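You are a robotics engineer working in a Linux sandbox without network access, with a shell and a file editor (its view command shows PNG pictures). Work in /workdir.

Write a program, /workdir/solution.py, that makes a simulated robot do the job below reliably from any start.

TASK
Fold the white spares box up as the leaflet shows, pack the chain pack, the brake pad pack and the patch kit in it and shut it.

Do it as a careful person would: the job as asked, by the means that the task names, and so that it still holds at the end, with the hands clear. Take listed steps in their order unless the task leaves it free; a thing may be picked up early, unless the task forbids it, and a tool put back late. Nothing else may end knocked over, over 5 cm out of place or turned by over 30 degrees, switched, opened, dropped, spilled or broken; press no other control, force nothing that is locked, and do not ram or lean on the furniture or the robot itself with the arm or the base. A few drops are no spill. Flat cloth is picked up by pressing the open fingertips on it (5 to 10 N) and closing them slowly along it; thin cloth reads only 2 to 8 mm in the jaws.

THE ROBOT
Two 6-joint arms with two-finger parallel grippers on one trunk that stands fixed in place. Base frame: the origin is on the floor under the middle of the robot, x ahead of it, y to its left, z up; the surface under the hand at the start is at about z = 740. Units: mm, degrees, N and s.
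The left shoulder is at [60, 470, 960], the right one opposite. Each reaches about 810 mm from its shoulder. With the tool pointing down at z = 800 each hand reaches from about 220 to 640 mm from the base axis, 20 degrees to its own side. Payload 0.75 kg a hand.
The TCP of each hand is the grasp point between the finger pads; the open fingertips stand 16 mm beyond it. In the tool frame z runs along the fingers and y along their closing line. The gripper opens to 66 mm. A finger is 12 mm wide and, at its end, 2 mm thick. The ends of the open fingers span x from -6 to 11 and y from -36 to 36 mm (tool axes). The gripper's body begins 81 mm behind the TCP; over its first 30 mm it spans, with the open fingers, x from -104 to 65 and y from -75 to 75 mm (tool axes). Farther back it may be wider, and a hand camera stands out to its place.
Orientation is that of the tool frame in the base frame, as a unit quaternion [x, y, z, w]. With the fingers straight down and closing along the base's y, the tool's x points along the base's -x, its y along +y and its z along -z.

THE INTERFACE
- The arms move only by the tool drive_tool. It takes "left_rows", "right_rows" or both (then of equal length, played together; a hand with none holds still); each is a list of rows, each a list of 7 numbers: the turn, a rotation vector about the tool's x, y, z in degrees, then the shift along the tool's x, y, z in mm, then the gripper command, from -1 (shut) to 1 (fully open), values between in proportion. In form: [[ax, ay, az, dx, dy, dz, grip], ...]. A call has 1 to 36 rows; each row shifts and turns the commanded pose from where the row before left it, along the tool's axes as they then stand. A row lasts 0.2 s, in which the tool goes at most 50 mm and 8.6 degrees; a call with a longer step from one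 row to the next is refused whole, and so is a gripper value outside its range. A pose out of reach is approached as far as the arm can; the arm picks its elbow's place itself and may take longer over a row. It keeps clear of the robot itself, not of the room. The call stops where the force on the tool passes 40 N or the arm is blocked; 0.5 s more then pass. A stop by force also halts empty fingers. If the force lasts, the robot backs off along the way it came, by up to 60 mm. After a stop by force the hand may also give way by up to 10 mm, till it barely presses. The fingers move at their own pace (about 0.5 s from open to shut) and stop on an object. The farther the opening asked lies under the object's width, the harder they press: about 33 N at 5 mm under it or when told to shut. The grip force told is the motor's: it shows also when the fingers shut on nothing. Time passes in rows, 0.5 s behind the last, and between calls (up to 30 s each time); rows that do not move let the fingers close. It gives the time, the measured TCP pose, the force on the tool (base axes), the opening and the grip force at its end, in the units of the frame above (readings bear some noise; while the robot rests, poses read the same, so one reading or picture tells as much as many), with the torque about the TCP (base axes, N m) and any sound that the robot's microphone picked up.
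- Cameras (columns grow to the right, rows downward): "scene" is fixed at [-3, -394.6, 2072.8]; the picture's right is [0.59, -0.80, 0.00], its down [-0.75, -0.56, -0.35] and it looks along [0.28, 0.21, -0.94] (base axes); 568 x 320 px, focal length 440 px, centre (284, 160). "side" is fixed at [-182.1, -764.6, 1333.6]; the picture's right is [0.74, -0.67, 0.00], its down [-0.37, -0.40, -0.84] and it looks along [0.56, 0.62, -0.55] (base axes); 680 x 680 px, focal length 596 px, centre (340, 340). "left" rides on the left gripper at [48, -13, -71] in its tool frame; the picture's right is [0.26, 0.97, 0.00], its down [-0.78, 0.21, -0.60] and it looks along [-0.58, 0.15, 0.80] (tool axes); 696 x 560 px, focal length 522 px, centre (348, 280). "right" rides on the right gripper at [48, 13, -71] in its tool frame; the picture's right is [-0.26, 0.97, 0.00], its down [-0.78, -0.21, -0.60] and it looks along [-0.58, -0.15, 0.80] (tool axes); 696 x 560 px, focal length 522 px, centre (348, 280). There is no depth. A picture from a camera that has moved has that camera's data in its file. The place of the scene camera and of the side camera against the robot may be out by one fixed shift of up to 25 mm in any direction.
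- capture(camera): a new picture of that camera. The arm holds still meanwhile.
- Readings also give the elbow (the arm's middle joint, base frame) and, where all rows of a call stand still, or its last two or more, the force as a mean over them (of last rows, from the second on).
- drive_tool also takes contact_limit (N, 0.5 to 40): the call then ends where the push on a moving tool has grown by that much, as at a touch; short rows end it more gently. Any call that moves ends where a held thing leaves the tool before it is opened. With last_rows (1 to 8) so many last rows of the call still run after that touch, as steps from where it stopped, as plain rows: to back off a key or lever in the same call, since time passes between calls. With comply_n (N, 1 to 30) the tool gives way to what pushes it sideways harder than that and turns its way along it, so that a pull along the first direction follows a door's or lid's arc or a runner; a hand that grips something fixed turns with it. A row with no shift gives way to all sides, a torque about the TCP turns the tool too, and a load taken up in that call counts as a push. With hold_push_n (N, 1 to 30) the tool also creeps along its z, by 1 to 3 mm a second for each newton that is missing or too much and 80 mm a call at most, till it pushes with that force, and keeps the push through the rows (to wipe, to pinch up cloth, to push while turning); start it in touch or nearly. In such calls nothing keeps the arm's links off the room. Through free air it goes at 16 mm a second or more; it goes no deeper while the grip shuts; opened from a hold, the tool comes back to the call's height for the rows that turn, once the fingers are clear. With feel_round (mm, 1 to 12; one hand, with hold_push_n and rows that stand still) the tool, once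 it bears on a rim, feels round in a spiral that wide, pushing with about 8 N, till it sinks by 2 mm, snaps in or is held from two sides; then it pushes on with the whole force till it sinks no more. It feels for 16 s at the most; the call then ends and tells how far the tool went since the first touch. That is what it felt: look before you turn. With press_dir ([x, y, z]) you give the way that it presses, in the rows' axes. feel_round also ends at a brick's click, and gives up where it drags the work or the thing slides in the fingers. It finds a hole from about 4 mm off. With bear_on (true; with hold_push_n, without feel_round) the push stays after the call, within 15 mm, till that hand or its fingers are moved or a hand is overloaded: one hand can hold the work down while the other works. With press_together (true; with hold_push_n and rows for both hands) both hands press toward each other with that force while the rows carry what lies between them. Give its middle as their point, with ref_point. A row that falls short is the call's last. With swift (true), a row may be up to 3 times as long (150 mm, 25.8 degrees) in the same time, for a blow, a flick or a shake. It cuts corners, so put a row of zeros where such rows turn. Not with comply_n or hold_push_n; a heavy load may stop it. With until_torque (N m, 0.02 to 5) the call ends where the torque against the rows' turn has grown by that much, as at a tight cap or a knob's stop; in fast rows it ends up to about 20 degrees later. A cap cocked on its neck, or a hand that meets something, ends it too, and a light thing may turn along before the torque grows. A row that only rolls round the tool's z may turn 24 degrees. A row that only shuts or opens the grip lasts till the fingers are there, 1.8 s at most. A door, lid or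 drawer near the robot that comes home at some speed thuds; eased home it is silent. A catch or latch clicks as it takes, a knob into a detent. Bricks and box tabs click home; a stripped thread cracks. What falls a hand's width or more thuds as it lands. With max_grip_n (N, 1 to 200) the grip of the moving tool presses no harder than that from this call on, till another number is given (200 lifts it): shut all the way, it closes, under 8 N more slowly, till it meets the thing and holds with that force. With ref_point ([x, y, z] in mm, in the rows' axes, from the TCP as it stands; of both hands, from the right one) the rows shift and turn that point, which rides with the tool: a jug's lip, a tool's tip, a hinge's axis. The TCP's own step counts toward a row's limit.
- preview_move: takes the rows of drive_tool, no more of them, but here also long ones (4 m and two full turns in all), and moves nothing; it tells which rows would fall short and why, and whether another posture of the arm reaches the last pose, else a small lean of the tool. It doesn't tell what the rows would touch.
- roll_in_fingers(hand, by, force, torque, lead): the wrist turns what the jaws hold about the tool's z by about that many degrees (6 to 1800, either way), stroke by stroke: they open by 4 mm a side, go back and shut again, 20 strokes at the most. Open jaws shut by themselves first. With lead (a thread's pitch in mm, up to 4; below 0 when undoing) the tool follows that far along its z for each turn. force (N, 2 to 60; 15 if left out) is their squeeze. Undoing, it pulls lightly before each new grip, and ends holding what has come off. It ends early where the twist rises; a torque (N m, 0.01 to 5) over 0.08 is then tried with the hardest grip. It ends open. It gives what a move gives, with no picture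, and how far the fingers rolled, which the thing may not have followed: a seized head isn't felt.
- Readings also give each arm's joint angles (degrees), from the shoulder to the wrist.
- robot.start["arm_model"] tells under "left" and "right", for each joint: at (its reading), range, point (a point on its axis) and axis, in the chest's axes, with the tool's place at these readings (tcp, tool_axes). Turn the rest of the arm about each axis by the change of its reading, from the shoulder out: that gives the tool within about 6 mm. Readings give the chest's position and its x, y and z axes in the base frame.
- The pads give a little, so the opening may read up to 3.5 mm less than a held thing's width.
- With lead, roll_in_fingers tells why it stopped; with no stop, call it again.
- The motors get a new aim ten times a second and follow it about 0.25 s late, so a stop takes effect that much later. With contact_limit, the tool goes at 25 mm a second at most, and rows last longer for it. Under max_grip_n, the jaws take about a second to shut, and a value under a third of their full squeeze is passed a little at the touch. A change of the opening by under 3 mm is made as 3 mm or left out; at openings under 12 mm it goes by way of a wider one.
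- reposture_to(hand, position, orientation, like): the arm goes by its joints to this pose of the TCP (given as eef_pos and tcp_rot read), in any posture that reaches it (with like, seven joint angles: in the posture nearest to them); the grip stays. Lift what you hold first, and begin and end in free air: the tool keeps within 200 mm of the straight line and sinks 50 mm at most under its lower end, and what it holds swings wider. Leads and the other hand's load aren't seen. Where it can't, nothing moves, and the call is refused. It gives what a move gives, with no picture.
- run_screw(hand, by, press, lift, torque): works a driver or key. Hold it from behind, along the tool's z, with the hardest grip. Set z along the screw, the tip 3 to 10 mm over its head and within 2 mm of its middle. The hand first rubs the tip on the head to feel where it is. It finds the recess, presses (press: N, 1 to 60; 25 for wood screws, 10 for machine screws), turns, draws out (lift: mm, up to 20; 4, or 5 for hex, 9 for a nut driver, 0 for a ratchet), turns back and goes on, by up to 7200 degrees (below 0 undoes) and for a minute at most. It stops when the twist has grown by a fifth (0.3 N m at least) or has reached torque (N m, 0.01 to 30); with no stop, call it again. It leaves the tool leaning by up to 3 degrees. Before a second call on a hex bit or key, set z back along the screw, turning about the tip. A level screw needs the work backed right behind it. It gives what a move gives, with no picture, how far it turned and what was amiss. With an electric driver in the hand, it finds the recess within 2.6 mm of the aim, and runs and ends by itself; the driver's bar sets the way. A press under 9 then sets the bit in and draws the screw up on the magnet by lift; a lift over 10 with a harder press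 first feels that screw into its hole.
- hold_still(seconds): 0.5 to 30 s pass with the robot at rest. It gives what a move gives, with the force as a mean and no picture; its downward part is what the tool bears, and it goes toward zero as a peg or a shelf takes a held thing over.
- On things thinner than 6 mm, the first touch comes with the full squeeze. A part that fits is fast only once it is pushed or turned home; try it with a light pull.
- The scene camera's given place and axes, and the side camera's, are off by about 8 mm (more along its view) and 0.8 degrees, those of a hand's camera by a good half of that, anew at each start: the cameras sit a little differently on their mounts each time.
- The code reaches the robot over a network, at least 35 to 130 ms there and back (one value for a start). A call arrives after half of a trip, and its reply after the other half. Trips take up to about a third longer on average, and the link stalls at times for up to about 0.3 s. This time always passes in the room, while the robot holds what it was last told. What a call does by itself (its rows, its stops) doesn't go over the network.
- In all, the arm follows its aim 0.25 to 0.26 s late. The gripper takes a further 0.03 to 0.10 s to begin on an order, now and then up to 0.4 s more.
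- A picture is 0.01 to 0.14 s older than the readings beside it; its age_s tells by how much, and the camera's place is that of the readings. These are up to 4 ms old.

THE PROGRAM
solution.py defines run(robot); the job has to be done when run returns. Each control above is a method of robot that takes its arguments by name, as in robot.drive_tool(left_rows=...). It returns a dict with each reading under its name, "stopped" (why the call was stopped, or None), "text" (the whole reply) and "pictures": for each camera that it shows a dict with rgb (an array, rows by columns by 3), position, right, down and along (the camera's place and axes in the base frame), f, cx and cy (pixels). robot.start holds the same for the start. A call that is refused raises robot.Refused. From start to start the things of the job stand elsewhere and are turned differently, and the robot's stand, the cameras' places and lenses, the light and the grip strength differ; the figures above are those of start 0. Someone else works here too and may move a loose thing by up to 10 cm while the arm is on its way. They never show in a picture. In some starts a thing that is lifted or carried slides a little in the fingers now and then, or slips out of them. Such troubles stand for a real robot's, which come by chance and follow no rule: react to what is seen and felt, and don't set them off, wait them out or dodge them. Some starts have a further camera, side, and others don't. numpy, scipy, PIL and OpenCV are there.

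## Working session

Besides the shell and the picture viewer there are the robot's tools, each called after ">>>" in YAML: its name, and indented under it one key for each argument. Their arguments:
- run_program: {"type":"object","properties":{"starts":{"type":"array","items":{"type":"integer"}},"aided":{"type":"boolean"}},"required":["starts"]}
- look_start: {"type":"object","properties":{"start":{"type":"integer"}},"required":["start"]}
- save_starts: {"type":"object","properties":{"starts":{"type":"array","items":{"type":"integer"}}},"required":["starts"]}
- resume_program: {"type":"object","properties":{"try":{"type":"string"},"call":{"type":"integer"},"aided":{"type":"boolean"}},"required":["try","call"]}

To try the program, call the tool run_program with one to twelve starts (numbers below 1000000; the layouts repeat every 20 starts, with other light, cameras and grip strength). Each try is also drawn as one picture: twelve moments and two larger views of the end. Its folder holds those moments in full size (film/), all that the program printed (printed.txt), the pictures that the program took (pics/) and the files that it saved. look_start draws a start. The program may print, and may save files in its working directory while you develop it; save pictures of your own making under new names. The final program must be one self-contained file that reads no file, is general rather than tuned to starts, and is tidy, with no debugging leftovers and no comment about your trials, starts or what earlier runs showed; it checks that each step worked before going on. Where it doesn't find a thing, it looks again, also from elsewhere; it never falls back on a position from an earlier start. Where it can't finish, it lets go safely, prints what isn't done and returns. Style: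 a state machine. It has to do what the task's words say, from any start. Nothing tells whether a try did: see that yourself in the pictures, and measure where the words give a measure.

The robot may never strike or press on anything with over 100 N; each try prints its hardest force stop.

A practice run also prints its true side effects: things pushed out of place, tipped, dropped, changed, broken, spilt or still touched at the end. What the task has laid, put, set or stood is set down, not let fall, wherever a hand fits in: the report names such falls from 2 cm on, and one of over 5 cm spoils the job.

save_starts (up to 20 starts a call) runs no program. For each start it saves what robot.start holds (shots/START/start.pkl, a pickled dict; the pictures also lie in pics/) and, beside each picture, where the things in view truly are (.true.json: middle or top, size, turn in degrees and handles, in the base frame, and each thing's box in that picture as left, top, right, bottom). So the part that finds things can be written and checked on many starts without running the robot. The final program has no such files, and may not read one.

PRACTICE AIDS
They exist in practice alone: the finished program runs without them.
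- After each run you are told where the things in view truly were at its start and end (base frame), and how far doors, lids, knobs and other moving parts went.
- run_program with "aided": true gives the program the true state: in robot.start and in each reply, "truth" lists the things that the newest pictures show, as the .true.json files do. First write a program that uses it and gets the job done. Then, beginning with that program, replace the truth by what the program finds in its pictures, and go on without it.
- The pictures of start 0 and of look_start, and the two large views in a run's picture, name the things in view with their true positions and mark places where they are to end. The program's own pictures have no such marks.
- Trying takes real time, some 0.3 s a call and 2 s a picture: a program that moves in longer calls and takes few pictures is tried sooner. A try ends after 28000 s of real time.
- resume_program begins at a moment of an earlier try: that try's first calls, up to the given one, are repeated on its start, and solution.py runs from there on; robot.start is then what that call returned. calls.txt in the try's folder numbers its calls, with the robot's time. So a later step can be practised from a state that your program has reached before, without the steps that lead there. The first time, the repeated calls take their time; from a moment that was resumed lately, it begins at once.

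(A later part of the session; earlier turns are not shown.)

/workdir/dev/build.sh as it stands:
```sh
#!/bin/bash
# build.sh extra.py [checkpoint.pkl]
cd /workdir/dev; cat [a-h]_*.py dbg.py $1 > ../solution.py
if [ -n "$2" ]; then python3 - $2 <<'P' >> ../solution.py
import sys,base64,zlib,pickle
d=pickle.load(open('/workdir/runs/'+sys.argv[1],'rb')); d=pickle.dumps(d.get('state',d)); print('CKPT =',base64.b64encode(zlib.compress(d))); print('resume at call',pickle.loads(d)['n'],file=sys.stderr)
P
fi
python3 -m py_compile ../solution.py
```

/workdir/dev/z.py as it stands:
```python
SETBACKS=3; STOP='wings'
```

```bash
cd /workdir/dev; cat h_job.py; cat dbg.py
```

```text
# ---------------------------------------------------------------- the job

SIDES = {"far side": (392, 22), "near side": (404, 14)}                          # the box's x for folding each, and its slack
EARS = {"far front ear": (78, 150, -30), "near front ear": (78, 150, 65),        # least angle, angle to turn it to,
        "far back ear": (88, 158, 65), "near back ear": (88, 158, 65)}           # and where the left hand is out of the way
WINGS = {"far wing": -18, "near wing": 6}                                        # the box's yaw for folding each
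STEPS = {"survey": "find the blank", "sides": "fold the side walls up", "ears": "turn the ears in",
         "rim": "crease the front wall", "front": "roll the front wall and lock its tabs",
         "wings": "fold the lid's wings", "flap": "fold the lid's flap", "lid": "raise the back wall and the lid",
         "packs": "pack the three spares", "shut": "shut the box"}
MOST_TURNS = 30


class Job:
    """The state machine. A state checks the box; it either names the next state, or acts once and is run again."""

    def __init__(self, robot):
        self.robot, self.body = robot, Body(robot)
        self.sight = Sight(self.body)
        self.lookout = Lookout(self.body, self.sight)
        self.folds, self.packing = Folds(self.lookout), Packing(self.lookout)
        self.state, self.turns, self.tries = "survey", Counter(), Counter()
        self.unsure, self.moves, self.held_at, self.locked, self.in_box = False, 0, None, False, []

    def run(self):
        while self.state != "done" and self.turns[self.state] < MOST_TURNS:
            self.turns[self.state] += 1
            try:
                if self.unsure:
                    self.lookout.inspect()
                self.unsure = self.state not in ("survey", "packs")
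                following = getattr(self, self.state)()
                if following:
                    self.state, self.unsure = following, False
                    checkpoint(self, following) #dev
            except (Setback, self.robot.Refused) as trouble:
                print(f"Trying again to {STEPS[self.state]}: {trouble}")
                self.moves = -isinstance(trouble, OutOfReach)
                self.recover()
        self.clear_away()
        if self.state == "done":
            print("The box is folded, packed and shut.")
        else:
            print("Not done:", "; ".join(list(STEPS.values())[list(STEPS).index(self.state):]) + ".")

    def recover(self):
        """Lets go, draws the hands back from the work and doubts what was believed."""
        self.lookout.pressing.clear()
        self.unsure = self.state != "survey"
        self.sight.stirred(10, 3)
        for hand, arm in self.body.arms.items():
            try:
                here = arm.pose()
                if here.tip()[2] < self.sight.headroom() - 10:
                    loose = Pose(here.tip(), here.R, here.gap, grip=min(FULL_GAP, here.gap + 15))
                    self.body.work(hand, loose, backed_off(loose, 50), backed_off(loose, 50).shifted(50 * EZ), max_grip_n=200)
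                self.body.anchor(hand)
            except (Setback, self.robot.Refused):
                continue

    def clear_away(self):
        if self.lookout.pressing:
            self.recover()
        for hand in HANDS:
            try:
                self.lookout.stand_by(hand)
            except (Setback, self.robot.Refused):
                self.recover()

    def moved_to(self, x, y, yaw, slack):
        """Moves the box toward a place if it lies too far from it, and tells whether it had to."""
        box = self.sight.box
        goal = box.but({"x": x, "y": y, "yaw": yaw})
        misses = {panel: np.linalg.norm((middle_of(goal, panel) - middle_of(box, panel))[:2]) for panel in ("lid", "front")}
        patience = np.interp(self.moves, (-1, 0, 1, 7), (0.3, 1, 1, 3))
        if np.linalg.norm(goal.origin - box.origin) < slack * patience and abs(wrap(yaw - box["yaw"])) < 5 * patience:
            self.moves = 0
            return False
        self.moves += 1
        if max(box[side] for side in SIDES) > 55:
            self.folds.carry(x, y, yaw)
        else:
            leading = "lid" if y < box["y"] else "front"
            panel = leading if misses[leading] > 30 else max(misses, key=misses.get)
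            self.folds.shove(panel, middle_of(goal, panel))
        return True

    def survey(self):
        self.lookout.survey()
        return "sides"

    def sides(self):
        box = self.sight.box
        side = next((side for side in SIDES if box[side] < 85 and self.tries[side] < 2), None)
        if side is None:
            return "ears"
        if self.moved_to(SIDES[side][0], -222, 0, SIDES[side][1]):
            return None
        if box[side] < 36:
            self.folds.thumb_stroke(side)
        elif box[side] < 55:
            self.folds.fold_over(side, 120)
        else:
            self.folds.pinch_and_lean(side, 15)
            self.tries[side] += 1
        return None

    def ears(self):
        ear = next((ear for ear in EARS if self.sight.box[ear] < EARS[ear][0] and self.tries[ear] < 4), None)
        if "left" in self.lookout.pressing and (ear is None or EARS[ear][2] != self.held_at):
            self.folds.lift_off("left")
        if ear is None:
            return "rim"
        _, goal, self.held_at = EARS[ear]
        if "left" not in self.lookout.pressing:
            self.lookout.stand_by("left")
            if self.moved_to(370, -246, 0, 15):
                return None
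            self.lookout.stand_by("right")
            self.folds.hold_down((self.held_at, 175), "inner")
        self.folds.fold_ear(ear, goal + 4 * self.tries[ear])
        self.tries[ear] += 1
        return None

    def rim(self):
        """Bends the front wall's three creases while it lies flat, so that it rolls over by itself when it is raised."""
        box, folds = self.sight.box, self.folds
        rolled = bend(box, "inner") > 80
        if rolled and box["front"] > 25:
            return "front"
        self.lookout.stand_by("left")
        if self.moved_to(370, -246, 0, 25):
            return None
        if bend(box, "inner") < 16:
            folds.thumb_stroke("inner")
        elif rolled:
            folds.thumb_stroke("front")
        else:
            first = bend(box, "inner") < 48
            folds.pin(*(((0, 115), "front", 0, (25, 18), 20) if first else ((0, -10), "base", 36, (26, 18))))
            folds.lever_inner_wall(*((100, -42) if first else (160, 0)))
            folds.lift_off("right")
        return None

    def front(self):
        if self.locked:
            return "wings"
        if not self.moved_to(340, -128, -3, 10):
            self.locked = self.folds.roll_front()
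        return None

    def crease_lid_panel(self, name, goal):
        if self.sight.box[name] < 36:
            self.folds.thumb_stroke(name)
        else:
            self.folds.fold_over(name, goal + 3 * self.tries[name])
            self.tries[name] += 1

    def wings(self):
        wing = next((wing for wing in WINGS if self.sight.box[wing] < 88.5 - self.tries[wing] // 2), None)
        if wing is None:
            return "flap"
        if not self.moved_to(400, -140, WINGS[wing], 25):
            self.crease_lid_panel(wing, 160)
        return None

    def flap(self):
        if self.sight.box["flap"] > 58:
            return "lid"
        if not self.moved_to(380, -140, 0, 30):
            self.crease_lid_panel("flap", 123)
        return None

    def lid(self):
        box, holding = self.sight.box, "left" in self.lookout.pressing
        if box["back"] + box["lid"] > 33:
            return self.folds.lift_off("left") if holding else "packs"
        if not holding:
            if self.moved_to(345, -125, -3, 12):
                return None
            self.lookout.stand_by("right")
            self.folds.hold_down((0, 20), "base")
        if box["back"] + box["lid"] < 15:
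            self.folds.lift_lid()
        else:
            self.folds.raise_lid()
        return None

    def packs(self):
        name = next((name for name in BERTHS if name not in self.in_box), None)
        if name is None:
            self.in_box = [name for name in BERTHS if self.packing.packed(name)]
            return "shut" if len(self.in_box) == len(BERTHS) else None
        self.lookout.stand_by("right")
        self.packing.put(name, self.packing.pick(name))
        if self.packing.packed(name):
            self.in_box.append(name)
        return None

    def shut(self):
        box = self.sight.box
        if box["back"] > 80 and box["lid"] > 82:
            return "done"
        self.lookout.stand_by("left")
        self.folds.shut_lid()
        return None


def run(robot):
    Job(robot).run()


# ---- development helpers
import base64, json, pickle, time, zlib
from PIL import Image
np.set_printoptions(suppress=True, precision=1, linewidth=200)
TRUE_NAMES = {'front wall': 'front', 'wall top': 'rim', 'inner wall': 'inner', 'back wall': 'back', 'lid': 'lid', 'lid flap': 'flap',
              'left side': 'far side', 'right side': 'near side', 'left front ear': 'far front ear', 'left back ear': 'far back ear',
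              'right front ear': 'near front ear', 'right back ear': 'near back ear', 'left lid wing': 'far wing', 'right lid wing': 'near wing'}
SHORT = {n: ''.join(w[0] for w in n.split()).upper() if ' ' in n else n for n in CREASES}
def true_values(things):
    v = {}; piv = {}
    for t in things or []:
        n = t['name'].replace('white spares box', '').strip()
        if n == '' and 'centre' in t:
            v.update(x=t['centre'][0], y=t['centre'][1], yaw=wrap(t['yaw'] + 180), tilt=t['tilt'])
        elif n in TRUE_NAMES: v[TRUE_NAMES[n]] = t['now']; piv[TRUE_NAMES[n]] = np.array(t['pivot'])
    if 'x' in v and not v['tilt']:
        b = Box(**{k: x for k, x in v.items() if k != 'tilt'})
        P = [(b.crease(n)[0][:2], p[:2], b.crease(n)[1][:2]) for n, p in piv.items() if n in ('front', 'back', 'far side', 'near side') or
             (abs(v.get('back', 9)) + abs(v.get('lid', 9)) < 1 and n in ('lid', 'flap', 'far wing', 'near wing'))]
        A = [[1, 0, 0], [0, 1, 0], [0, 0, 1]]; y = [0, 0, 0]
        for m, p, a in P:
            d = m - b.origin[:2]
            for nrm in [vec(-a[1], a[0])] + ([a] if abs((p - m) @ a) < 3 else []):
                A.append([*nrm, np.radians(nrm @ (-d[1], d[0]))]); y.append((p - m) @ nrm)
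        s = np.linalg.lstsq(np.array(A), np.array(y), rcond=None)[0]
        v['x'] += s[0]; v['y'] += s[1]; v['yaw'] += s[2]
    return v
def brief(v):
    return ' '.join(f"{SHORT.get(k,k)}={x:.0f}" for k, x in v.items() if k in ('x', 'y', 'yaw') or (k not in ('z','roll','pitch') and abs(x) > 1.5))
def overlay(fit):
    fit.apply(np.r_[fit.values - fit.prior, np.zeros(6 * len(fit.views))]); ims = []; n = 0
    for view, e in zip(fit.views, fit.edges):
        im = np.ascontiguousarray((view.rgb * np.where(view.hidden > 0, .7, 1)[..., None]).astype(np.uint8))
        for i, q in enumerate(view.project(place(fit.box, e.panel, e.flat))):
            c = ((255, 0, 0) if e.polarity[i] else (255, 0, 255)) if not fit.hit[n + i] else (0, 200, 0) if e.polarity[i] else (0, 120, 255)
            cv2.circle(im, (int(q[0]), int(q[1])), 2 if view.rgb.shape[0] > 400 else 0, c, -1)
        n += len(e.panel); ims.append(im)
    return ims


class Spy:
    """Wraps the robot: keeps the newest truth and counts calls."""
    def __init__(s, robot):
        s.r = robot; s.start = robot.start; s.Refused = robot.Refused; s.T = {}; s.last = robot.start; s.things = {}; s.n = 0; s.pic = None
        s.see(robot.start)
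    def see(s, reply):
        s.fresh = true_values(reply.get('truth')); s.T.update(s.fresh)
        for t in reply.get('truth') or []: s.things[t['name']] = t
        return reply
    def capture(s, camera): s.n += 1; r = s.see(s.r.capture(camera=camera)); s.pic = r['pictures'][camera]; return r
    def drive_tool(s, **k): s.n += 1; s.last = s.see(s.r.drive_tool(**k)); return s.last
    def hold_still(s, **k): s.n += 1; s.last = s.see(s.r.hold_still(**k)); return s.last
    def reposture_to(s, **k): s.n += 1; s.last = s.see(s.r.reposture_to(**k)); return s.last
    def __getattr__(s, n): return getattr(s.r, n)

def state_of(job):
    S = job.sight
    return dict(n=job.body.robot.n, T=dict(job.body.robot.T), sight={k: copy.deepcopy(v) for k, v in S.__dict__.items() if k not in ('body', 'look', 'fit')},
                job={k: copy.deepcopy(v) for k, v in job.__dict__.items() if isinstance(v, (dict, list, set, int, float, str, tuple, np.ndarray)) and k not in ('arms',)},
                arms={h: {k: (dict(v.__dict__) if k == 'aim' else copy.deepcopy(v)) for k, v in a.__dict__.items()} for h, a in job.body.arms.items()})
def load_state(job, st):
    job.body.robot.n = st['n']; job.body.robot.T = {**st['T'], **job.body.robot.T}; job.sight.__dict__.update(st['sight']); job.__dict__.update(st['job'])
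    for h, a in job.body.arms.items():
        for k, v in st['arms'][h].items():
            if k == 'aim': a.aim.__dict__.update(v)
            else: setattr(a, k, v)
def checkpoint(job, name):
    pickle.dump(state_of(job), open(f'ck_{name}.pkl', 'wb')); flush(f'== {name} @{job.body.robot.n} t={job.body.robot.last["time_s"]:.0f}')
def restore(job):
    if 'CKPT' in globals(): load_state(job, pickle.loads(zlib.decompress(base64.b64decode(CKPT)))); return True
def errors_of(job, k=1):
    S, T = job.sight, job.body.robot.T
    err = {n: S.box[n] - x for n, x in T.items() if n not in ('tilt', 'inner')}
    if 'inner' in T: err['inner'] = bend(S.box, 'inner') - T['inner'] - T['rim']
    return {n: e for n, e in err.items() if abs(e) > max(k * (11 if n in 'xy' else 2.2 if n == 'yaw' else 10 if n == 'rim' else 5), 3 * S.doubt(n))}
def take_truth(job, names=None):
    S = job.sight
    for k, x in job.body.robot.T.items():
        if k != 'tilt' and (names is None or k in names or (k in ('rim', 'inner') and {'rim', 'inner'} & set(names))): S.expect(k, x, 3 if k in 'xy' else 1 if k == 'yaw' else 1.5)
def shorten(e): return ' '.join(f'{SHORT.get(k,k)}{x:+.0f}' for k, x in e.items())
def watch(job, fix=True):
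    """Logs each look and each act; with the truth at hand it reports errors and (fix) mends gross ones."""
    S, r, look, inspect = job.sight, job.body.robot, job.sight.look, job.lookout.inspect
    def spy_look(*cameras, **k):
        st = state_of(job); shots = {c: r.capture(camera=c) for c in cameras}; r.capture = lambda camera: shots[camera]
        try: ok = look(*cameras, **k)
        finally: del r.capture
        pics = {c: {n: (cv2.imencode('.png', v)[1] if n == 'rgb' else v) for n, v in shot['pictures'][c].items()} for c, shot in shots.items()}
        pickle.dump(dict(state=st, pics=pics, kw=k, T=dict(r.T), ok=ok), open(f'look_{r.n:03d}.pkl', 'wb'))
        err = errors_of(job) if r.n > 12 else {}
        if ok is False or (ok and err and err.keys() != WRONG.keys()): log(f"<{r.n}{''.join(c[0] for c in cameras)}", shorten(err) if ok else 'NOFIT', '>')
        if ok: WRONG.clear(); WRONG.update(err)
        return ok
    def spy_inspect():
        n = r.n
        try: inspect()
        finally:
            err = errors_of(job, 1.8)
            if err and fix: log('FIX', shorten(err)); take_truth(job, err)
            T = r.T or job.sight.box.values; new = {k: x for k, x in T.items() if abs(x - SEEN.get(k, 0)) > (4 if k in 'xy' else 2) and k not in ('z', 'roll', 'pitch')}; SEEN.update(new)
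            flush(n, ACT[0], '>', ' '.join(f'{SHORT.get(k,k)}={x:.0f}' for k, x in new.items()), '|' * ((r.n - n) // 3 - 0)); ACT[0] = ''
    S.look = spy_look; job.lookout.inspect = spy_inspect
    def named(obj, name):
        f = getattr(obj, name)
        def g(*a, **k): ACT[0] += name[:5] + ' ' + (SHORT.get(a[0], a[0][:5]) + ' ' if a and isinstance(a[0], str) else ''); return f(*a, **k)
        setattr(obj, name, g)
    for name in 'thumb_stroke fold_over pinch_and_lean shove carry fold_ear lever_inner_wall roll_front lift_lid raise_lid shut_lid'.split(): named(job.folds, name)
WRONG, SEEN, ACT = {}, {}, ['']
LOG = []
def log(*a): LOG.append(' '.join(str(x) for x in a))
def flush(*a):
    with open('log.txt', 'a') as f: _print(*a, *LOG, file=f)
    LOG.clear()
_print = print
def print(*a):
    if str(a[0]).startswith('Trying again'): log('!!', str(a[0]).split(': ', 1)[1][:110].replace('the force on the tool passed its limit at', 'FORCE'))
    else: _print(*a)
def where(self, H, name):
    arm = self.arms['right']; d = arm.pose().tip(H.inner) - H.origin
    T = self.body.robot.T; extra = f"{T['front']:.0f},{T['rim']:.0f},{T['inner']:.0f}" if name in ('inner', 'front') else f"{T.get(name, -1):.0f}"
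    log(f"{extra}/g{arm.gap:.0f}/N{arm.squeeze:.0f}/A{d@H.out:.0f}/F{arm.force[2]:.0f}")
def show(self, k):
    T = self.body.robot.T; arm = self.arms['left']; P = arm.pose(); H = Hinge(self.sight.box, 'front'); a, b = (P.tip(f) - H.origin for f in (1, -1))
    lean = np.degrees(np.arctan2(P.R[:, 2] @ H.out, -P.R[:, 2] @ H.up))
    log(f"{k}:{T['front']:.0f},{T['rim']:.0f},{T['inner']:.0f}/{T['far side']:.0f},{T['near side']:.0f} g{arm.gap:.0f}N{arm.squeeze:.0f}i{b@H.up:.0f}")
JOB, LAGS = [], []
def begin(job): pass
STOP, FIX, SETBACKS, TURNS = 'done', True, 6, MOST_TURNS
def run(robot):
    job = Job(Spy(robot)); watch(job, FIX); restore(job); JOB.append(job)
    globals()['MOST_TURNS'] = TURNS
    if 'CKPT' in globals(): job.turns.clear(); SEEN.update(job.body.robot.T)
    if STOP != 'done': setattr(job, STOP, lambda: 'done')
    recover = job.recover; left = [SETBACKS]
    def limited():
        left[0] -= 1
        if left[0] <= 0: raise StopIteration
        recover()
    job.recover = limited; roll = job.folds.roll_front; rolls = []
    def few_rolls():
        rolls.append(1)
        if len(rolls) > 2: raise StopIteration
        return roll()
    job.folds.roll_front = few_rolls
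    try:
        if not begin(job): job.run()
    except StopIteration: pass
    finally: flush(brief(job.body.robot.T)); pickle.dump(LAGS, open('lags.pkl', 'wb'))
```

```bash
cd /workdir/dev; echo "SETBACKS=12; STOP='done'" > z.py; ./build.sh z.py; cat f_folds.py
```

```text
# ---------------------------------------------------------------- folding

class Folds:
    """The ways of folding a crease and of moving the blank."""

    def __init__(self, lookout):
        self.lookout, self.body, self.sight, self.arms = lookout, lookout.body, lookout.sight, lookout.arms

    def approach(self, hand, plan, ways, height=100):
        """Picks the easiest way for plan(box, *way), looks from above its first pose, and returns that way."""
        costs = []
        for toll, *way in ways:
            poses = plan(self.sight.box, *way)
            costs.append(toll + self.arms[hand].strain([poses[0].shifted(height * EZ)] + poses))
        if min(costs) == np.inf:
            raise OutOfReach("the place is out of reach")
        way = ways[int(np.argmin(costs))][1:]
        self.cost = f'[{min(costs):.0f} ' + ' '.join(map(str, way)) + ']' #dev
        first = plan(self.sight.box, *way)[0]
        self.body.travel(hand, Pose(first.tip() + height * EZ, first.R, FULL_GAP), self.sight.headroom() if hand == "right" else SAFE)
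        if self.sight.look(hand, least=10) is False:
            raise Setback("the box is not where it was")
        return way

    def over_crease(self, name, plan):
        ways = [(abs(along) / 3 + 4 * abs(slant), along, flip, slant)
                for along in GRASP_AT[name] for flip in (1, -1) for slant in (0, 10, -10)]
        way = self.approach("right", lambda box, *way: plan(Hinge(box, name, *way), bend(box, name)), ways)
        return Hinge(self.sight.box, name, *way), bend(self.sight.box, name)

    def expect(self, name, angle, doubt=10):
        """Takes this as the likely bend of a crease."""
        self.sight.expect(name, angle - bend(self.sight.box, name) + self.sight.box[name], doubt)
        if name == "inner":
            self.sight.loosen("rim", 3)

    def thumb_stroke(self, name):
        """One fingertip pins the parent panel, the other nips the free edge, and the hand rolls about the first."""
        arm, work, length = self.arms["right"], self.body.work, LENGTH[name]
        top, press = 44, 22
        hinge, angle = self.over_crease(name, lambda h, _: [h.thumb(8, LEVEL, FULL_GAP), h.thumb(8, top, 40)])
        margin, aside = (-1.5, 12 + angle / 5) if name == "front" else (4.5, angle / 5)
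        inset = min(FULL_GAP - margin - gap_on_edge(length, 0, angle, 0), 11 + angle / 3)
        gap = gap_on_edge(length, inset, angle, LEVEL)
        wide = min(FULL_GAP, gap + 5 + angle / 8)
        self.sight.stirred(8, 2)
        self.sight.loosen(name, 12)
        self.body.move("right", hinge.thumb(inset - aside, LEVEL, wide, (70 if name == "front" else 22) + length * sin(angle)),
                       hinge.thumb(inset - aside, LEVEL, wide, 10, pace=12), hinge.thumb(inset, LEVEL, wide, 6, pace=6))
        work("right", hinge.thumb(inset, LEVEL, wide, pace=4), hinge.thumb(inset, LEVEL, wide, press=press))
        press += np.clip(27 - arm.force[2], -8, 10)
        work("right", hinge.thumb(inset, LEVEL, gap, press=press, grip=wide), hinge.thumb(inset, LEVEL, gap, press=press, grip=gap - 14),
             max_grip_n=12)
        slid = gap - arm.gap
        log(f's{slid:.0f}F{arm.force[2]:.0f}') #dev
        leans = np.r_[np.linspace(LEVEL, 14, 7)[1:], np.linspace(14, top, 6)[1:]]
        gaps = [gap_on_edge(length, inset, angle, lean) - slid for lean in leans]
        work("right", *(hinge.thumb(inset, lean, g, press=press - lean / 6, grip=max(0, g - 9)) for lean, g in zip(leans, gaps)))
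        where(self, hinge, name) #dev
        peak = top + np.degrees(np.arcsin(min(1, (inset - slid) * sin(top) / length + sin(angle))))
        held = arm.squeeze > 5 or angle > 20
        self.expect(name, max(angle, sprung_back(name, peak)) if held else angle + 4)
        work("right", hinge.thumb(inset, top, arm.gap, press=5, grip=arm.gap),
             *(hinge.thumb(inset, top - 10 * t, arm.gap + (FULL_GAP - arm.gap) * t, press=4) for t in (0.25, 0.5, 0.75, 1, 1)),
             hinge.thumb(inset, top - 15, FULL_GAP, 15), hinge.thumb(inset, 5, FULL_GAP, 60), hinge.thumb(inset, 5, FULL_GAP, 150),
             max_grip_n=200)

    def fold_over(self, name, goal):
        """One fingertip pins the parent panel while the other goes round the crease, behind the raised panel."""
        def plan(hinge, angle):
            inset, path, _ = fold_over_path(LENGTH[name], angle, goal)
            return [hinge.thumb(inset, lean, gap, press=16) for lean, gap in [(0, FULL_GAP)] + path]
        hinge, angle = self.over_crease(name, plan)
        inset, path, peak = fold_over_path(LENGTH[name], angle, goal)
        poses = plan(hinge, angle)
        self.sight.stirred(8, 2.5)
        self.expect(name, max(angle, SET_SHARE * (peak - 10)), 14)
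        self.body.move("right", hinge.thumb(inset - 8, 0, FULL_GAP, 60), hinge.thumb(inset - 8, 0, FULL_GAP, 15, pace=15),
                       hinge.thumb(inset, 0, FULL_GAP, 7, pace=6))
        self.body.work("right", hinge.thumb(inset, 0, FULL_GAP, pace=4), *poses, poses[-1], max_grip_n=200)
        self.body.dwell(9)
        log(f'a{inset:.0f} pk{peak:.0f}'); where(self, hinge, name) #dev
        self.body.work("right", *(hinge.thumb(inset, lean, gap, press=8) for lean, gap in path[-2:5:-2]),
                       hinge.thumb(inset, 15, FULL_GAP, press=4), hinge.thumb(inset, 5, FULL_GAP, 60), hinge.thumb(inset, 5, FULL_GAP, 150))

    def pinch_and_lean(self, name, force):
        """Takes a side wall by its faces, swings it over as far as the hand can lean and presses it further down."""
        radius, steepest, goal = 36, 142, 152

        def held(hinge, angle, gap=0.0, sink=0.0, **options):
            return Pose(hinge.polar(radius, angle) - sink * EZ, hinge.axes(min(angle, steepest) - 90), gap, **options)

        def plan(hinge, angle):
            lean = np.clip(angle - 62, -30, 0)
            tip = hinge.at(LENGTH[name] * cos(angle) + 9 + (LENGTH[name] * sin(angle) - 27) * np.tan(np.radians(lean)), 27)
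            return [Pose(tip, hinge.axes(lean), 50, hinge.outer), held(hinge, lean + 90, pace=5),
                    held(hinge, lean + 90, sink=2, grip=0)] + [
                held(hinge, a, sink=4 * min(1, (a - lean - 90) / 40), grip=0, pace=14) for a in np.linspace(lean + 95, steepest, 6)]
        hinge, angle = self.over_crease(name, plan)
        poses = plan(hinge, angle)
        self.sight.stirred(10, 3)
        self.sight.loosen(name, 10)
        self.body.move("right", backed_off(poses[0], 55), backed_off(poses[0], 0, 12))
        self.body.work("right", *poses[1:3], max_grip_n=200)
        if not 0.8 < self.arms["right"].gap < 6:
            raise Setback(f"the {name} is not between the fingers")
        self.body.work("right", *poses[3:])
        self.body.work("right", held(hinge, goal, grip=0, push=-force * EZ), max_grip_n=6)
        self.body.dwell(14)
        where(self, hinge, name) #dev
        self.sight.expect(name, 88, 5)
        for ear in (name.replace("side", "front ear"), name.replace("side", "back ear")):
            self.sight.expect(ear, self.sight.box[ear] - 10, 7)
        self.body.work("right", *(held(hinge, a, grip=0, pace=14) for a in np.linspace(steepest, 95, 4)),
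                       held(hinge, 95, grip=24), max_grip_n=200)
        self.withdraw("right", held(hinge, 95, 24))

    def shove(self, panel, target):
        """Drags the middle of a flat panel to a place by pressing on it."""
        def plan(box, tilt, spin):
            start = middle_of(box, panel)
            R, shift = leaning("right", start, tilt, spin), np.r_[target[:2] - start[:2], 0]
            return [Pose(start, R, 0), Pose(start, R, 0, push=-12 * EZ),
                    Pose(start + shift, R, 0, push=6 * unit(shift) - 12 * EZ, pace=12), Pose(start + shift, R, 0, push=-3 * EZ)]
        poses = plan(self.sight.box, *self.approach("right", plan, [(tilt + abs(spin) / 10, tilt, spin) for tilt in (0, 15, 28)
                                                                     for spin in (0, 90, -90)]))
        self.body.move("right", poses[0].shifted(10 * EZ))
        shift = poses[-1].tip() - poses[0].tip()
        for name, step in zip("xy", shift):
            self.sight.expect(name, self.sight.box[name] + 0.8 * step, 4 + 0.3 * np.linalg.norm(shift))
        self.sight.stirred(0, 2 + 0.08 * np.linalg.norm(shift))
        self.body.work("right", poses[0].shifted(0, 5), *poses[1:])
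        self.lift_off("right")

    def take(self, hand, pose, shut):
        """Slides the open fingers onto a panel and shuts them."""
        self.body.move(hand, backed_off(pose, 45), backed_off(pose, 0, 12))
        self.body.work(hand, Pose(shut.tip(), shut.R, 14, pace=6), Pose(shut.tip(), shut.R, 14, grip=0), max_grip_n=200)
        self.arms[hand].aim = shut
        if not 0.8 < self.arms[hand].gap < 7:
            raise Setback("the card is not between the fingers")

    def let_go(self, hand, pose, gap=20):
        self.body.work(hand, pose, Pose(pose.tip(), pose.R, gap, grip=gap))
        self.withdraw(hand, Pose(pose.tip(), pose.R, gap))

    def withdraw(self, hand, pose):
        clear = backed_off(pose, 55)
        self.body.move(hand, clear, Pose(clear.tip() + 60 * EZ, clear.R, FULL_GAP))

    def carry(self, x, y, yaw):
        """Moves the box on the bench by one of its side walls."""
        def plan(box, s, along, flip, slant):
            name = "far side" if s > 0 else "near side"
            def hold(box, **options):
                return pinch(box, name, (s * 126, along), (-s * cos(slant), sin(slant)), flip, **options)
            held = box.but({name: 90 if box[name] > 78 else 80})
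            beyond = np.clip(0.12 * (vec(x, y) - box.origin[:2]), -5, 5)
            there = held.but({"x": x + beyond[0], "y": y + beyond[1], "yaw": yaw})
            return [hold(box.but({name: (box[name] + held[name]) / 2}), gap=32), hold(held, grip=0), hold(there, grip=0, pace=12)]
        ways = [(abs(slant) + abs(along) / 4 + 20 * (along > 0), s, along, flip, slant) for s in (1, -1) for along in (-40, 0, 40)
                for flip in (1, -1) for slant in (0, 15, 30) if self.sight.box["far side" if s > 0 else "near side"] > 55]
        way = self.approach("right", plan, ways)
        beside, held, there = plan(self.sight.box, *way)
        self.sight.stirred(6, 2)
        self.take("right", beside, held)
        self.sight.loosen("far side" if way[0] > 0 else "near side", 2)
        for name, value, doubt in (("x", x, 8), ("y", y, 8), ("yaw", yaw, 4)):
            self.sight.expect(name, value, doubt)
        self.let_go("right", there, 30)

    def hold_down(self, spot, panel):
        """Leaves the left hand's shut fingertips pressing on a flat panel, its larger camera turned away from the work."""
        def plan(box, tilt, spin):
            tip = box.at(*spot, CARD, panel)
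            return [Pose(tip, leaning("left", tip, tilt, spin), 0)]
        ways = [(2 * abs(tilt - 24), tilt, spin) for tilt in (20, 25, 30) for spin in (145, -145)]
        pose, = plan(self.sight.box, *self.approach("left", plan, ways))
        self.press("left", pose, 12)

    def press(self, hand, pose, force):
        self.body.move(hand, pose.shifted(70 * EZ), pose.shifted(12 * EZ))
        self.sight.stirred(3, 1)
        self.body.work(hand, pose.shifted(0, 5), Pose(pose.tip(), pose.R, pose.gap, push=-force * EZ))
        self.lookout.pressing.add(hand)

    def lift_off(self, hand):
        aim = self.arms[hand].aim
        self.lookout.pressing.discard(hand)
        self.body.move(hand, aim.shifted(8 * EZ, 6), aim.shifted(70 * EZ), Pose(aim.tip() + 130 * EZ, aim.R, FULL_GAP))

    def fold_ear(self, name, goal):
        """Takes an ear by its top edge and turns it well past the right angle, since it springs back."""
        side = PANELS[name][0]
        s, t = (1 if "far" in name else -1), (1 if "front" in name else -1)

        def plan(box, flip):
            def hold(wall, angle, **options):
                return pinch(box.but({side: wall, name: angle}), name, (s * 137, t * (EAR_V + 33)), (-s, 0), flip, **options)
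            wall = 89
            return [hold((box[side] + wall) / 2, box[name], gap=30)] + [
                hold(wall, angle, grip=0, pace=20) for angle in np.r_[np.linspace(box[name], goal, 9), 125, 105, 90]]
        way = self.approach("right", plan, [(0, flip) for flip in (1, -1)])
        beside, *held = plan(self.sight.box, *way)
        self.sight.stirred(6, 2)
        self.sight.loosen(side, 2)
        self.sight.loosen(name, 8)
        self.take("right", beside, held[0])
        self.sight.expect(name, 80, 16)
        self.body.work("right", *held[1:-3])
        self.body.dwell(9)
        log(f'{self.body.robot.T[name]:.0f}') #dev
        self.body.work("right", *held[-3:-1])
        self.let_go("right", held[-1])

    def pin(self, spot, panel, gap, leans, force=16):
        """Leaves the right hand's fingertips pressing on a flat panel, side by side, the hand leaning toward the lid."""
        def plan(box, lean):
            return [Pose(box.but({"front": 0}).at(*spot, CARD, panel), frame(box.v * sin(lean) - EZ * cos(lean), box.u), gap)]
        pose, = plan(self.sight.box, *self.approach("right", plan, [(20 * k, lean) for k, lean in enumerate(leans)]))
        self.press("right", pose, force)

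    def lever_inner_wall(self, goal, along):
        """A finger of the left hand goes under the inner wall and levers it over. Dragging it outward bends the rim."""
        def plan(box, flip, slant):
            hinge, first = Hinge(box, "inner", along, flip, slant), max(0, bend(box, "inner") - 25)
            R, poses = hinge.axes(-41), []
            for angle in np.linspace(first, goal, 11):
                rim, arm = max(angle - 20 - box["inner"], angle / 3), np.interp(angle, (20, 45), (33, 20))
                tip = box.but({"rim": rim, "inner": angle - rim}).at(along, HALF_V + WALL + RIM + arm, 0, "inner")
                tip[2] = max(tip[2], BENCH + 3)
                gap = FULL_GAP - (40 * min(1, angle / 65) if along else 0)
                push = 10 * min(1, (angle - first) / 60) * (hinge.up * cos(angle - 37) - hinge.out * sin(angle - 37))
                poses.append(Pose(tip, R, gap, hinge.outer, push, pace=8))
            return [poses[0].shifted(36 * hinge.out + 11 * hinge.up), poses[0].shifted(27 * hinge.out, 6)] + poses
        poses = plan(self.sight.box, *self.approach("left", plan, [(abs(slant), flip, slant) for flip in (1, -1) for slant in (0, -10, -20)]))
        self.sight.stirred(5, 2)
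        self.sight.loosen("inner", 15)
        self.body.move("left", *poses[:2])
        self.body.work("left", *poses[2:], max_grip_n=200)
        self.body.dwell(8)
        T = self.body.robot.T; log(f"{T['front']:.0f},{T['rim']:.0f},{T['inner']:.0f}") #dev
        inner = max(18, self.sight.box["inner"] + 4)
        self.sight.expect("rim", SET_SHARE * (goal + 8) - inner, 8)
        self.sight.expect("inner", inner, 10)
        self.sight.loosen("front", 2.5)
        self.body.work("left", *poses[-2:-9:-1], backed_off(poses[-8], 45))
        self.lift_off("left")

    def roll_front(self):
        """The left hand pushes the front wall up, turns the inner wall down over the ears and squeezes its tabs home.

        The front wall is kept short of upright meanwhile, since it would cam the ears in under the inner wall.
        """
        def plan(box, along, flip, slant):
            hinge = Hinge(box, "front", along, flip)
            poses = [Pose(box.but({"front": angle}).at(-15, HALF_V + 41, 0, "front"), hinge.axes(np.interp(angle, (35, 65), (-46, -53))),
                          FULL_GAP, hinge.outer, pace=12) for angle in np.linspace(box["front"] - 14, 81, 8)]
            for t in np.linspace(0, 1, 10):
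                turned = bend(box, "inner") + (155 - bend(box, "inner")) * t + 40 * t * (1 - t)
                rim = box["rim"] + (90 - box["rim"]) * t
                rolled, u = box.but({"front": 81 + 5 * t, "rim": rim, "inner": turned - rim}), -15 + (along + 15) * t
                behind = rolled.at(u, HALF_V + 38 - 24 * t, 0, "front")
                across = behind - rolled.at(u, HALF_V + WALL + RIM + 40 + 5 * t, 0, "inner")
                hinge.slant, lean = slant * t, np.degrees(np.arctan2(across @ hinge.up, across @ hinge.out))
                poses.append(Pose(behind, hinge.axes(np.clip(lean, -50, -2)), max(14, np.linalg.norm(across)), hinge.outer,
                                  -6 * t * hinge.up, pace=6))
            return [poses[0].shifted(30 * hinge.out + 12 * hinge.up)] + poses + [astride(hinge, 3, 7, 30)]

        self.pin((0, -10), "base", 36, (26, 18))
        way = self.approach("left", plan, [(abs(slant + 24), -28, 1, slant) for slant in (-20, -24, -28, -32)])
        poses = plan(self.sight.box, *way)[:-1]
        self.sight.stirred(8, 3)
        self.body.move("left", poses[0])
        for name, angle in (("front", 50), ("rim", 65), ("inner", 40)):
            self.sight.expect(name, angle, 14)
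        self.body.work("left", *poses[1:9], max_grip_n=200)
        show(self, 'a'); log((self.arms["left"].pose().tip(1) - poses[8].tip(1)).round()) #dev
        self.body.work("left", *poses[9:12])
        show(self, 'b') #dev
        further_back = self.arms["right"].aim.shifted(-84 * self.sight.box.v)
        self.lift_off("right")
        self.press("right", Pose(further_back.tip(), further_back.R, 20), 14)
        self.body.work("left", *poses[12:])
        show(self, 'e') #dev
        if self.arms["left"].gap > 37:
            self.body.work("left", *poses[-2:7:-1])
            raise Setback("the inner wall does not turn down")
        checkpoint(JOB[0], 'turned') #dev
        return self.lock_tabs(way)

    def lock_tabs(self, way):
        """With one fingertip on the floor behind the inner wall's edge, squeezes and rocks until both tabs click home.

        Leaning out lifts the tabs over the floor, leaning in keeps the inner wall off the ears. Later rounds pull as well.
        """
        arm, work, pin = self.arms["left"], self.body.work, self.arms["right"].aim
        hinge, both = Hinge(self.sight.box, "front", *way), self.body.clicks + 2
        for attempt in range(3):
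            work("left", astride(hinge, 10, -2, 38, pace=5), astride(hinge, 4, 4, 41, pace=3),
                 *[astride(hinge, 4, 4, 41, push=-12 * EZ)] * 2, astride(hinge, 4, 6, 32, pace=3, push=-10 * EZ),
                 *[astride(hinge, 3, 6, 24, grip=0, pace=3, push=-10 * EZ)] * 2)
            show(self, 1) #dev
            for turn, (lean, press) in enumerate(((-14, 6), (7, 16)) * 7):
                pull = 12 * hinge.out * (turn % 8 > 4 or attempt > 0)
                self.body.together({"left": [astride(hinge, 2, lean, arm.gap, grip=0, push=pull - press * EZ, pace=6)],
                                    "right": [Pose(pin.tip(), pin.R, pin.gap, push=-pull - 18 * EZ)]}, touching=True)
                show(self, lean) #dev
                if self.body.clicks >= both:
                    break
            self.body.together({"left": [astride(hinge, 4, 0, arm.gap, grip=0, pace=6)], "right": [pin]}, touching=True)
            if self.body.clicks >= both:
                break
        locked = self.body.clicks >= both
        if locked:
            for name in ("front", "far side", "near side", "far front ear", "near front ear"):
                self.sight.expect(name, 89.6, 0.7)
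            self.sight.expect("rim", 83.5, 1)
            self.sight.expect("inner", 96, 1)
        self.let_go("left", astride(hinge, 6, 0, arm.gap, grip=0), arm.gap + 14)
        self.lift_off("right")
        return locked

    def lift_lid(self):
        """Takes the flap by its faces and lifts the lid off the bench, far enough for it to stay clear."""
        def plan(box, flip, slant):
            def hold(angle, **options):
                return pinch(swung(box, angle), "flap", (0, FLAP_V - 24), (sin(slant), cos(slant)), flip, **options)
            first = box["back"] + box["lid"]
            return [hold(first, gap=32)] + [hold(angle, grip=0, pace=14) for angle in np.linspace(first, 62, 12)]
        ways = [(2 * abs(slant), flip, slant) for flip in (1, -1) for slant in (0, 15, -15)]
        beside, *held = plan(self.sight.box, *self.approach("right", plan, ways))
        self.sight.stirred(4, 2)
        self.take("right", beside, held[0])
        self.sight.expect("back", 18, 8)
        self.sight.expect("lid", 1, 3)
        self.sight.loosen("flap", 3)
        self.body.work("right", *held[1:])
        self.body.dwell(10)
        self.body.work("right", *held[-2:4:-1])
        self.let_go("right", held[4], 30)

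    def raise_lid(self):
        """A finger goes under the lid and swings it up, until the back wall has stood upright for a while."""
        def plan(box, flip, slant):
            hinge = Hinge(box, "back", 0, flip, slant)
            arc = [swung(box, angle).at(0, FLAP_V + 18, 0, "lid") for angle in np.linspace(box["back"] + box["lid"] - 9, 106, 14)]
            poses = [Pose(point, hinge.axes(-41), FULL_GAP, hinge.outer, pace=11) for point in arc]
            return [backed_off(poses[0], 55)] + poses
        ways = [(abs(slant), flip, slant) for flip in (1, -1) for slant in (0, 15, -15)]
        poses = plan(self.sight.box, *self.approach("right", plan, ways))
        self.body.move("right", poses[0])
        self.sight.expect("back", 35, 10)
        self.sight.expect("lid", 3, 6)
        self.sight.loosen("flap", 4)
        for name in ("far back ear", "near back ear"):
            self.sight.expect(name, max(89.5, self.sight.box[name]), 2)
        self.sight.stirred(4, 2)
        self.body.work("right", *poses[1:], max_grip_n=200)
        self.body.dwell(10)
        T = self.body.robot.T; log(f"{T['back']:.0f},{T['lid']:.0f},{T['flap']:.0f}/y{T['y']:.0f}", self.arms['right'].force.round()[1:]) #dev
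        self.body.work("right", *poses[-2:-11:-1])
        self.withdraw("right", poses[-10])

    def shut_lid(self):
        """The right fingertips push the lid up from behind and down onto the box, while the left ones guide its flap in."""
        def on_lid(box, angle, lean, turn, **options):
            R = rot(EZ, turn) @ frame(box.v * sin(lean) - EZ * cos(lean), box.u)
            return Pose(swung(box, angle).at(0, FLAP_V + 38, 0, "lid"), R, 30, **options)

        def swing(box, *way):
            arc = [on_lid(box, angle, *way, pace=14) for angle in np.linspace(box["back"] + box["lid"] - 9, 156, 14)]
            return [arc[0].shifted(-75 * box.v)] + arc

        def on_flap(box, angle, flap, lean, push=0.0):
            return Pose(swung(box, angle).but({"flap": flap}).at(0, FLAP_V - 32, 0, "flap"),
                        frame(-box.v * sin(lean) - EZ * cos(lean), -box.u), 30, push=-push * box.v, pace=5)

        def guide(box, lean):
            arc = [on_flap(box, 156, flap, lean, 5 * t) for t in np.linspace(0, 1, 5) for flap in [box["flap"] + (109 - box["flap"]) * t]]
            return [arc[0].shifted(14 * box.v + 10 * EZ)] + arc
        def show(k): T = self.body.robot.T; log(f"{k}:{T['back']:.0f},{T['lid']:.0f},{T['flap']:.0f}/y{T['y']:.0f}", self.arms['left'].force.round()[1:]) #dev
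        way = self.approach("right", swing, [(2 * abs(lean - 54) + abs(turn), lean, turn) for lean in (54, 48) for turn in (0, -15)])
        poses = swing(self.sight.box, *way)
        self.body.move("right", poses[0])
        self.sight.expect("back", 89.5, 1)
        self.sight.expect("lid", 65, 3)
        self.sight.stirred(3, 1.5)
        self.body.work("right", *poses[1:], max_grip_n=200)
        show(1) #dev
        lean, = self.approach("left", guide, [(abs(lean - 32), lean) for lean in (32, 38)], 70)
        box = self.sight.box
        poses = guide(box, lean)
        self.body.move("left", poses[0])
        self.body.work("left", *poses[1:])
        show(2) #dev
        self.body.together({"left": [on_flap(box, 164, 109, lean, 6), on_flap(box, 166, 111, lean, 8)],
                            "right": [on_lid(box, 165, *way, pace=4), on_lid(box, 171, *way, push=-6 * EZ, pace=4)]}, touching=True)
        show(3) #dev
        self.body.move("left", self.arms["left"].aim.shifted(25 * box.v + 5 * EZ, 8), self.arms["left"].aim.shifted(45 * box.v + 70 * EZ))
        self.body.work("right", on_lid(box, 180, *way, pace=5), on_lid(box, 180, *way, push=-3 * EZ))
        self.body.dwell(15)
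        self.sight.expect("y", box["y"] - 12, 8)
        self.sight.stirred(3, 2)
        self.sight.expect("back", 87.5, 2)
        self.sight.expect("lid", 88, 8)
        self.sight.expect("flap", 88, 2.5)
        self.lift_off("right")
```

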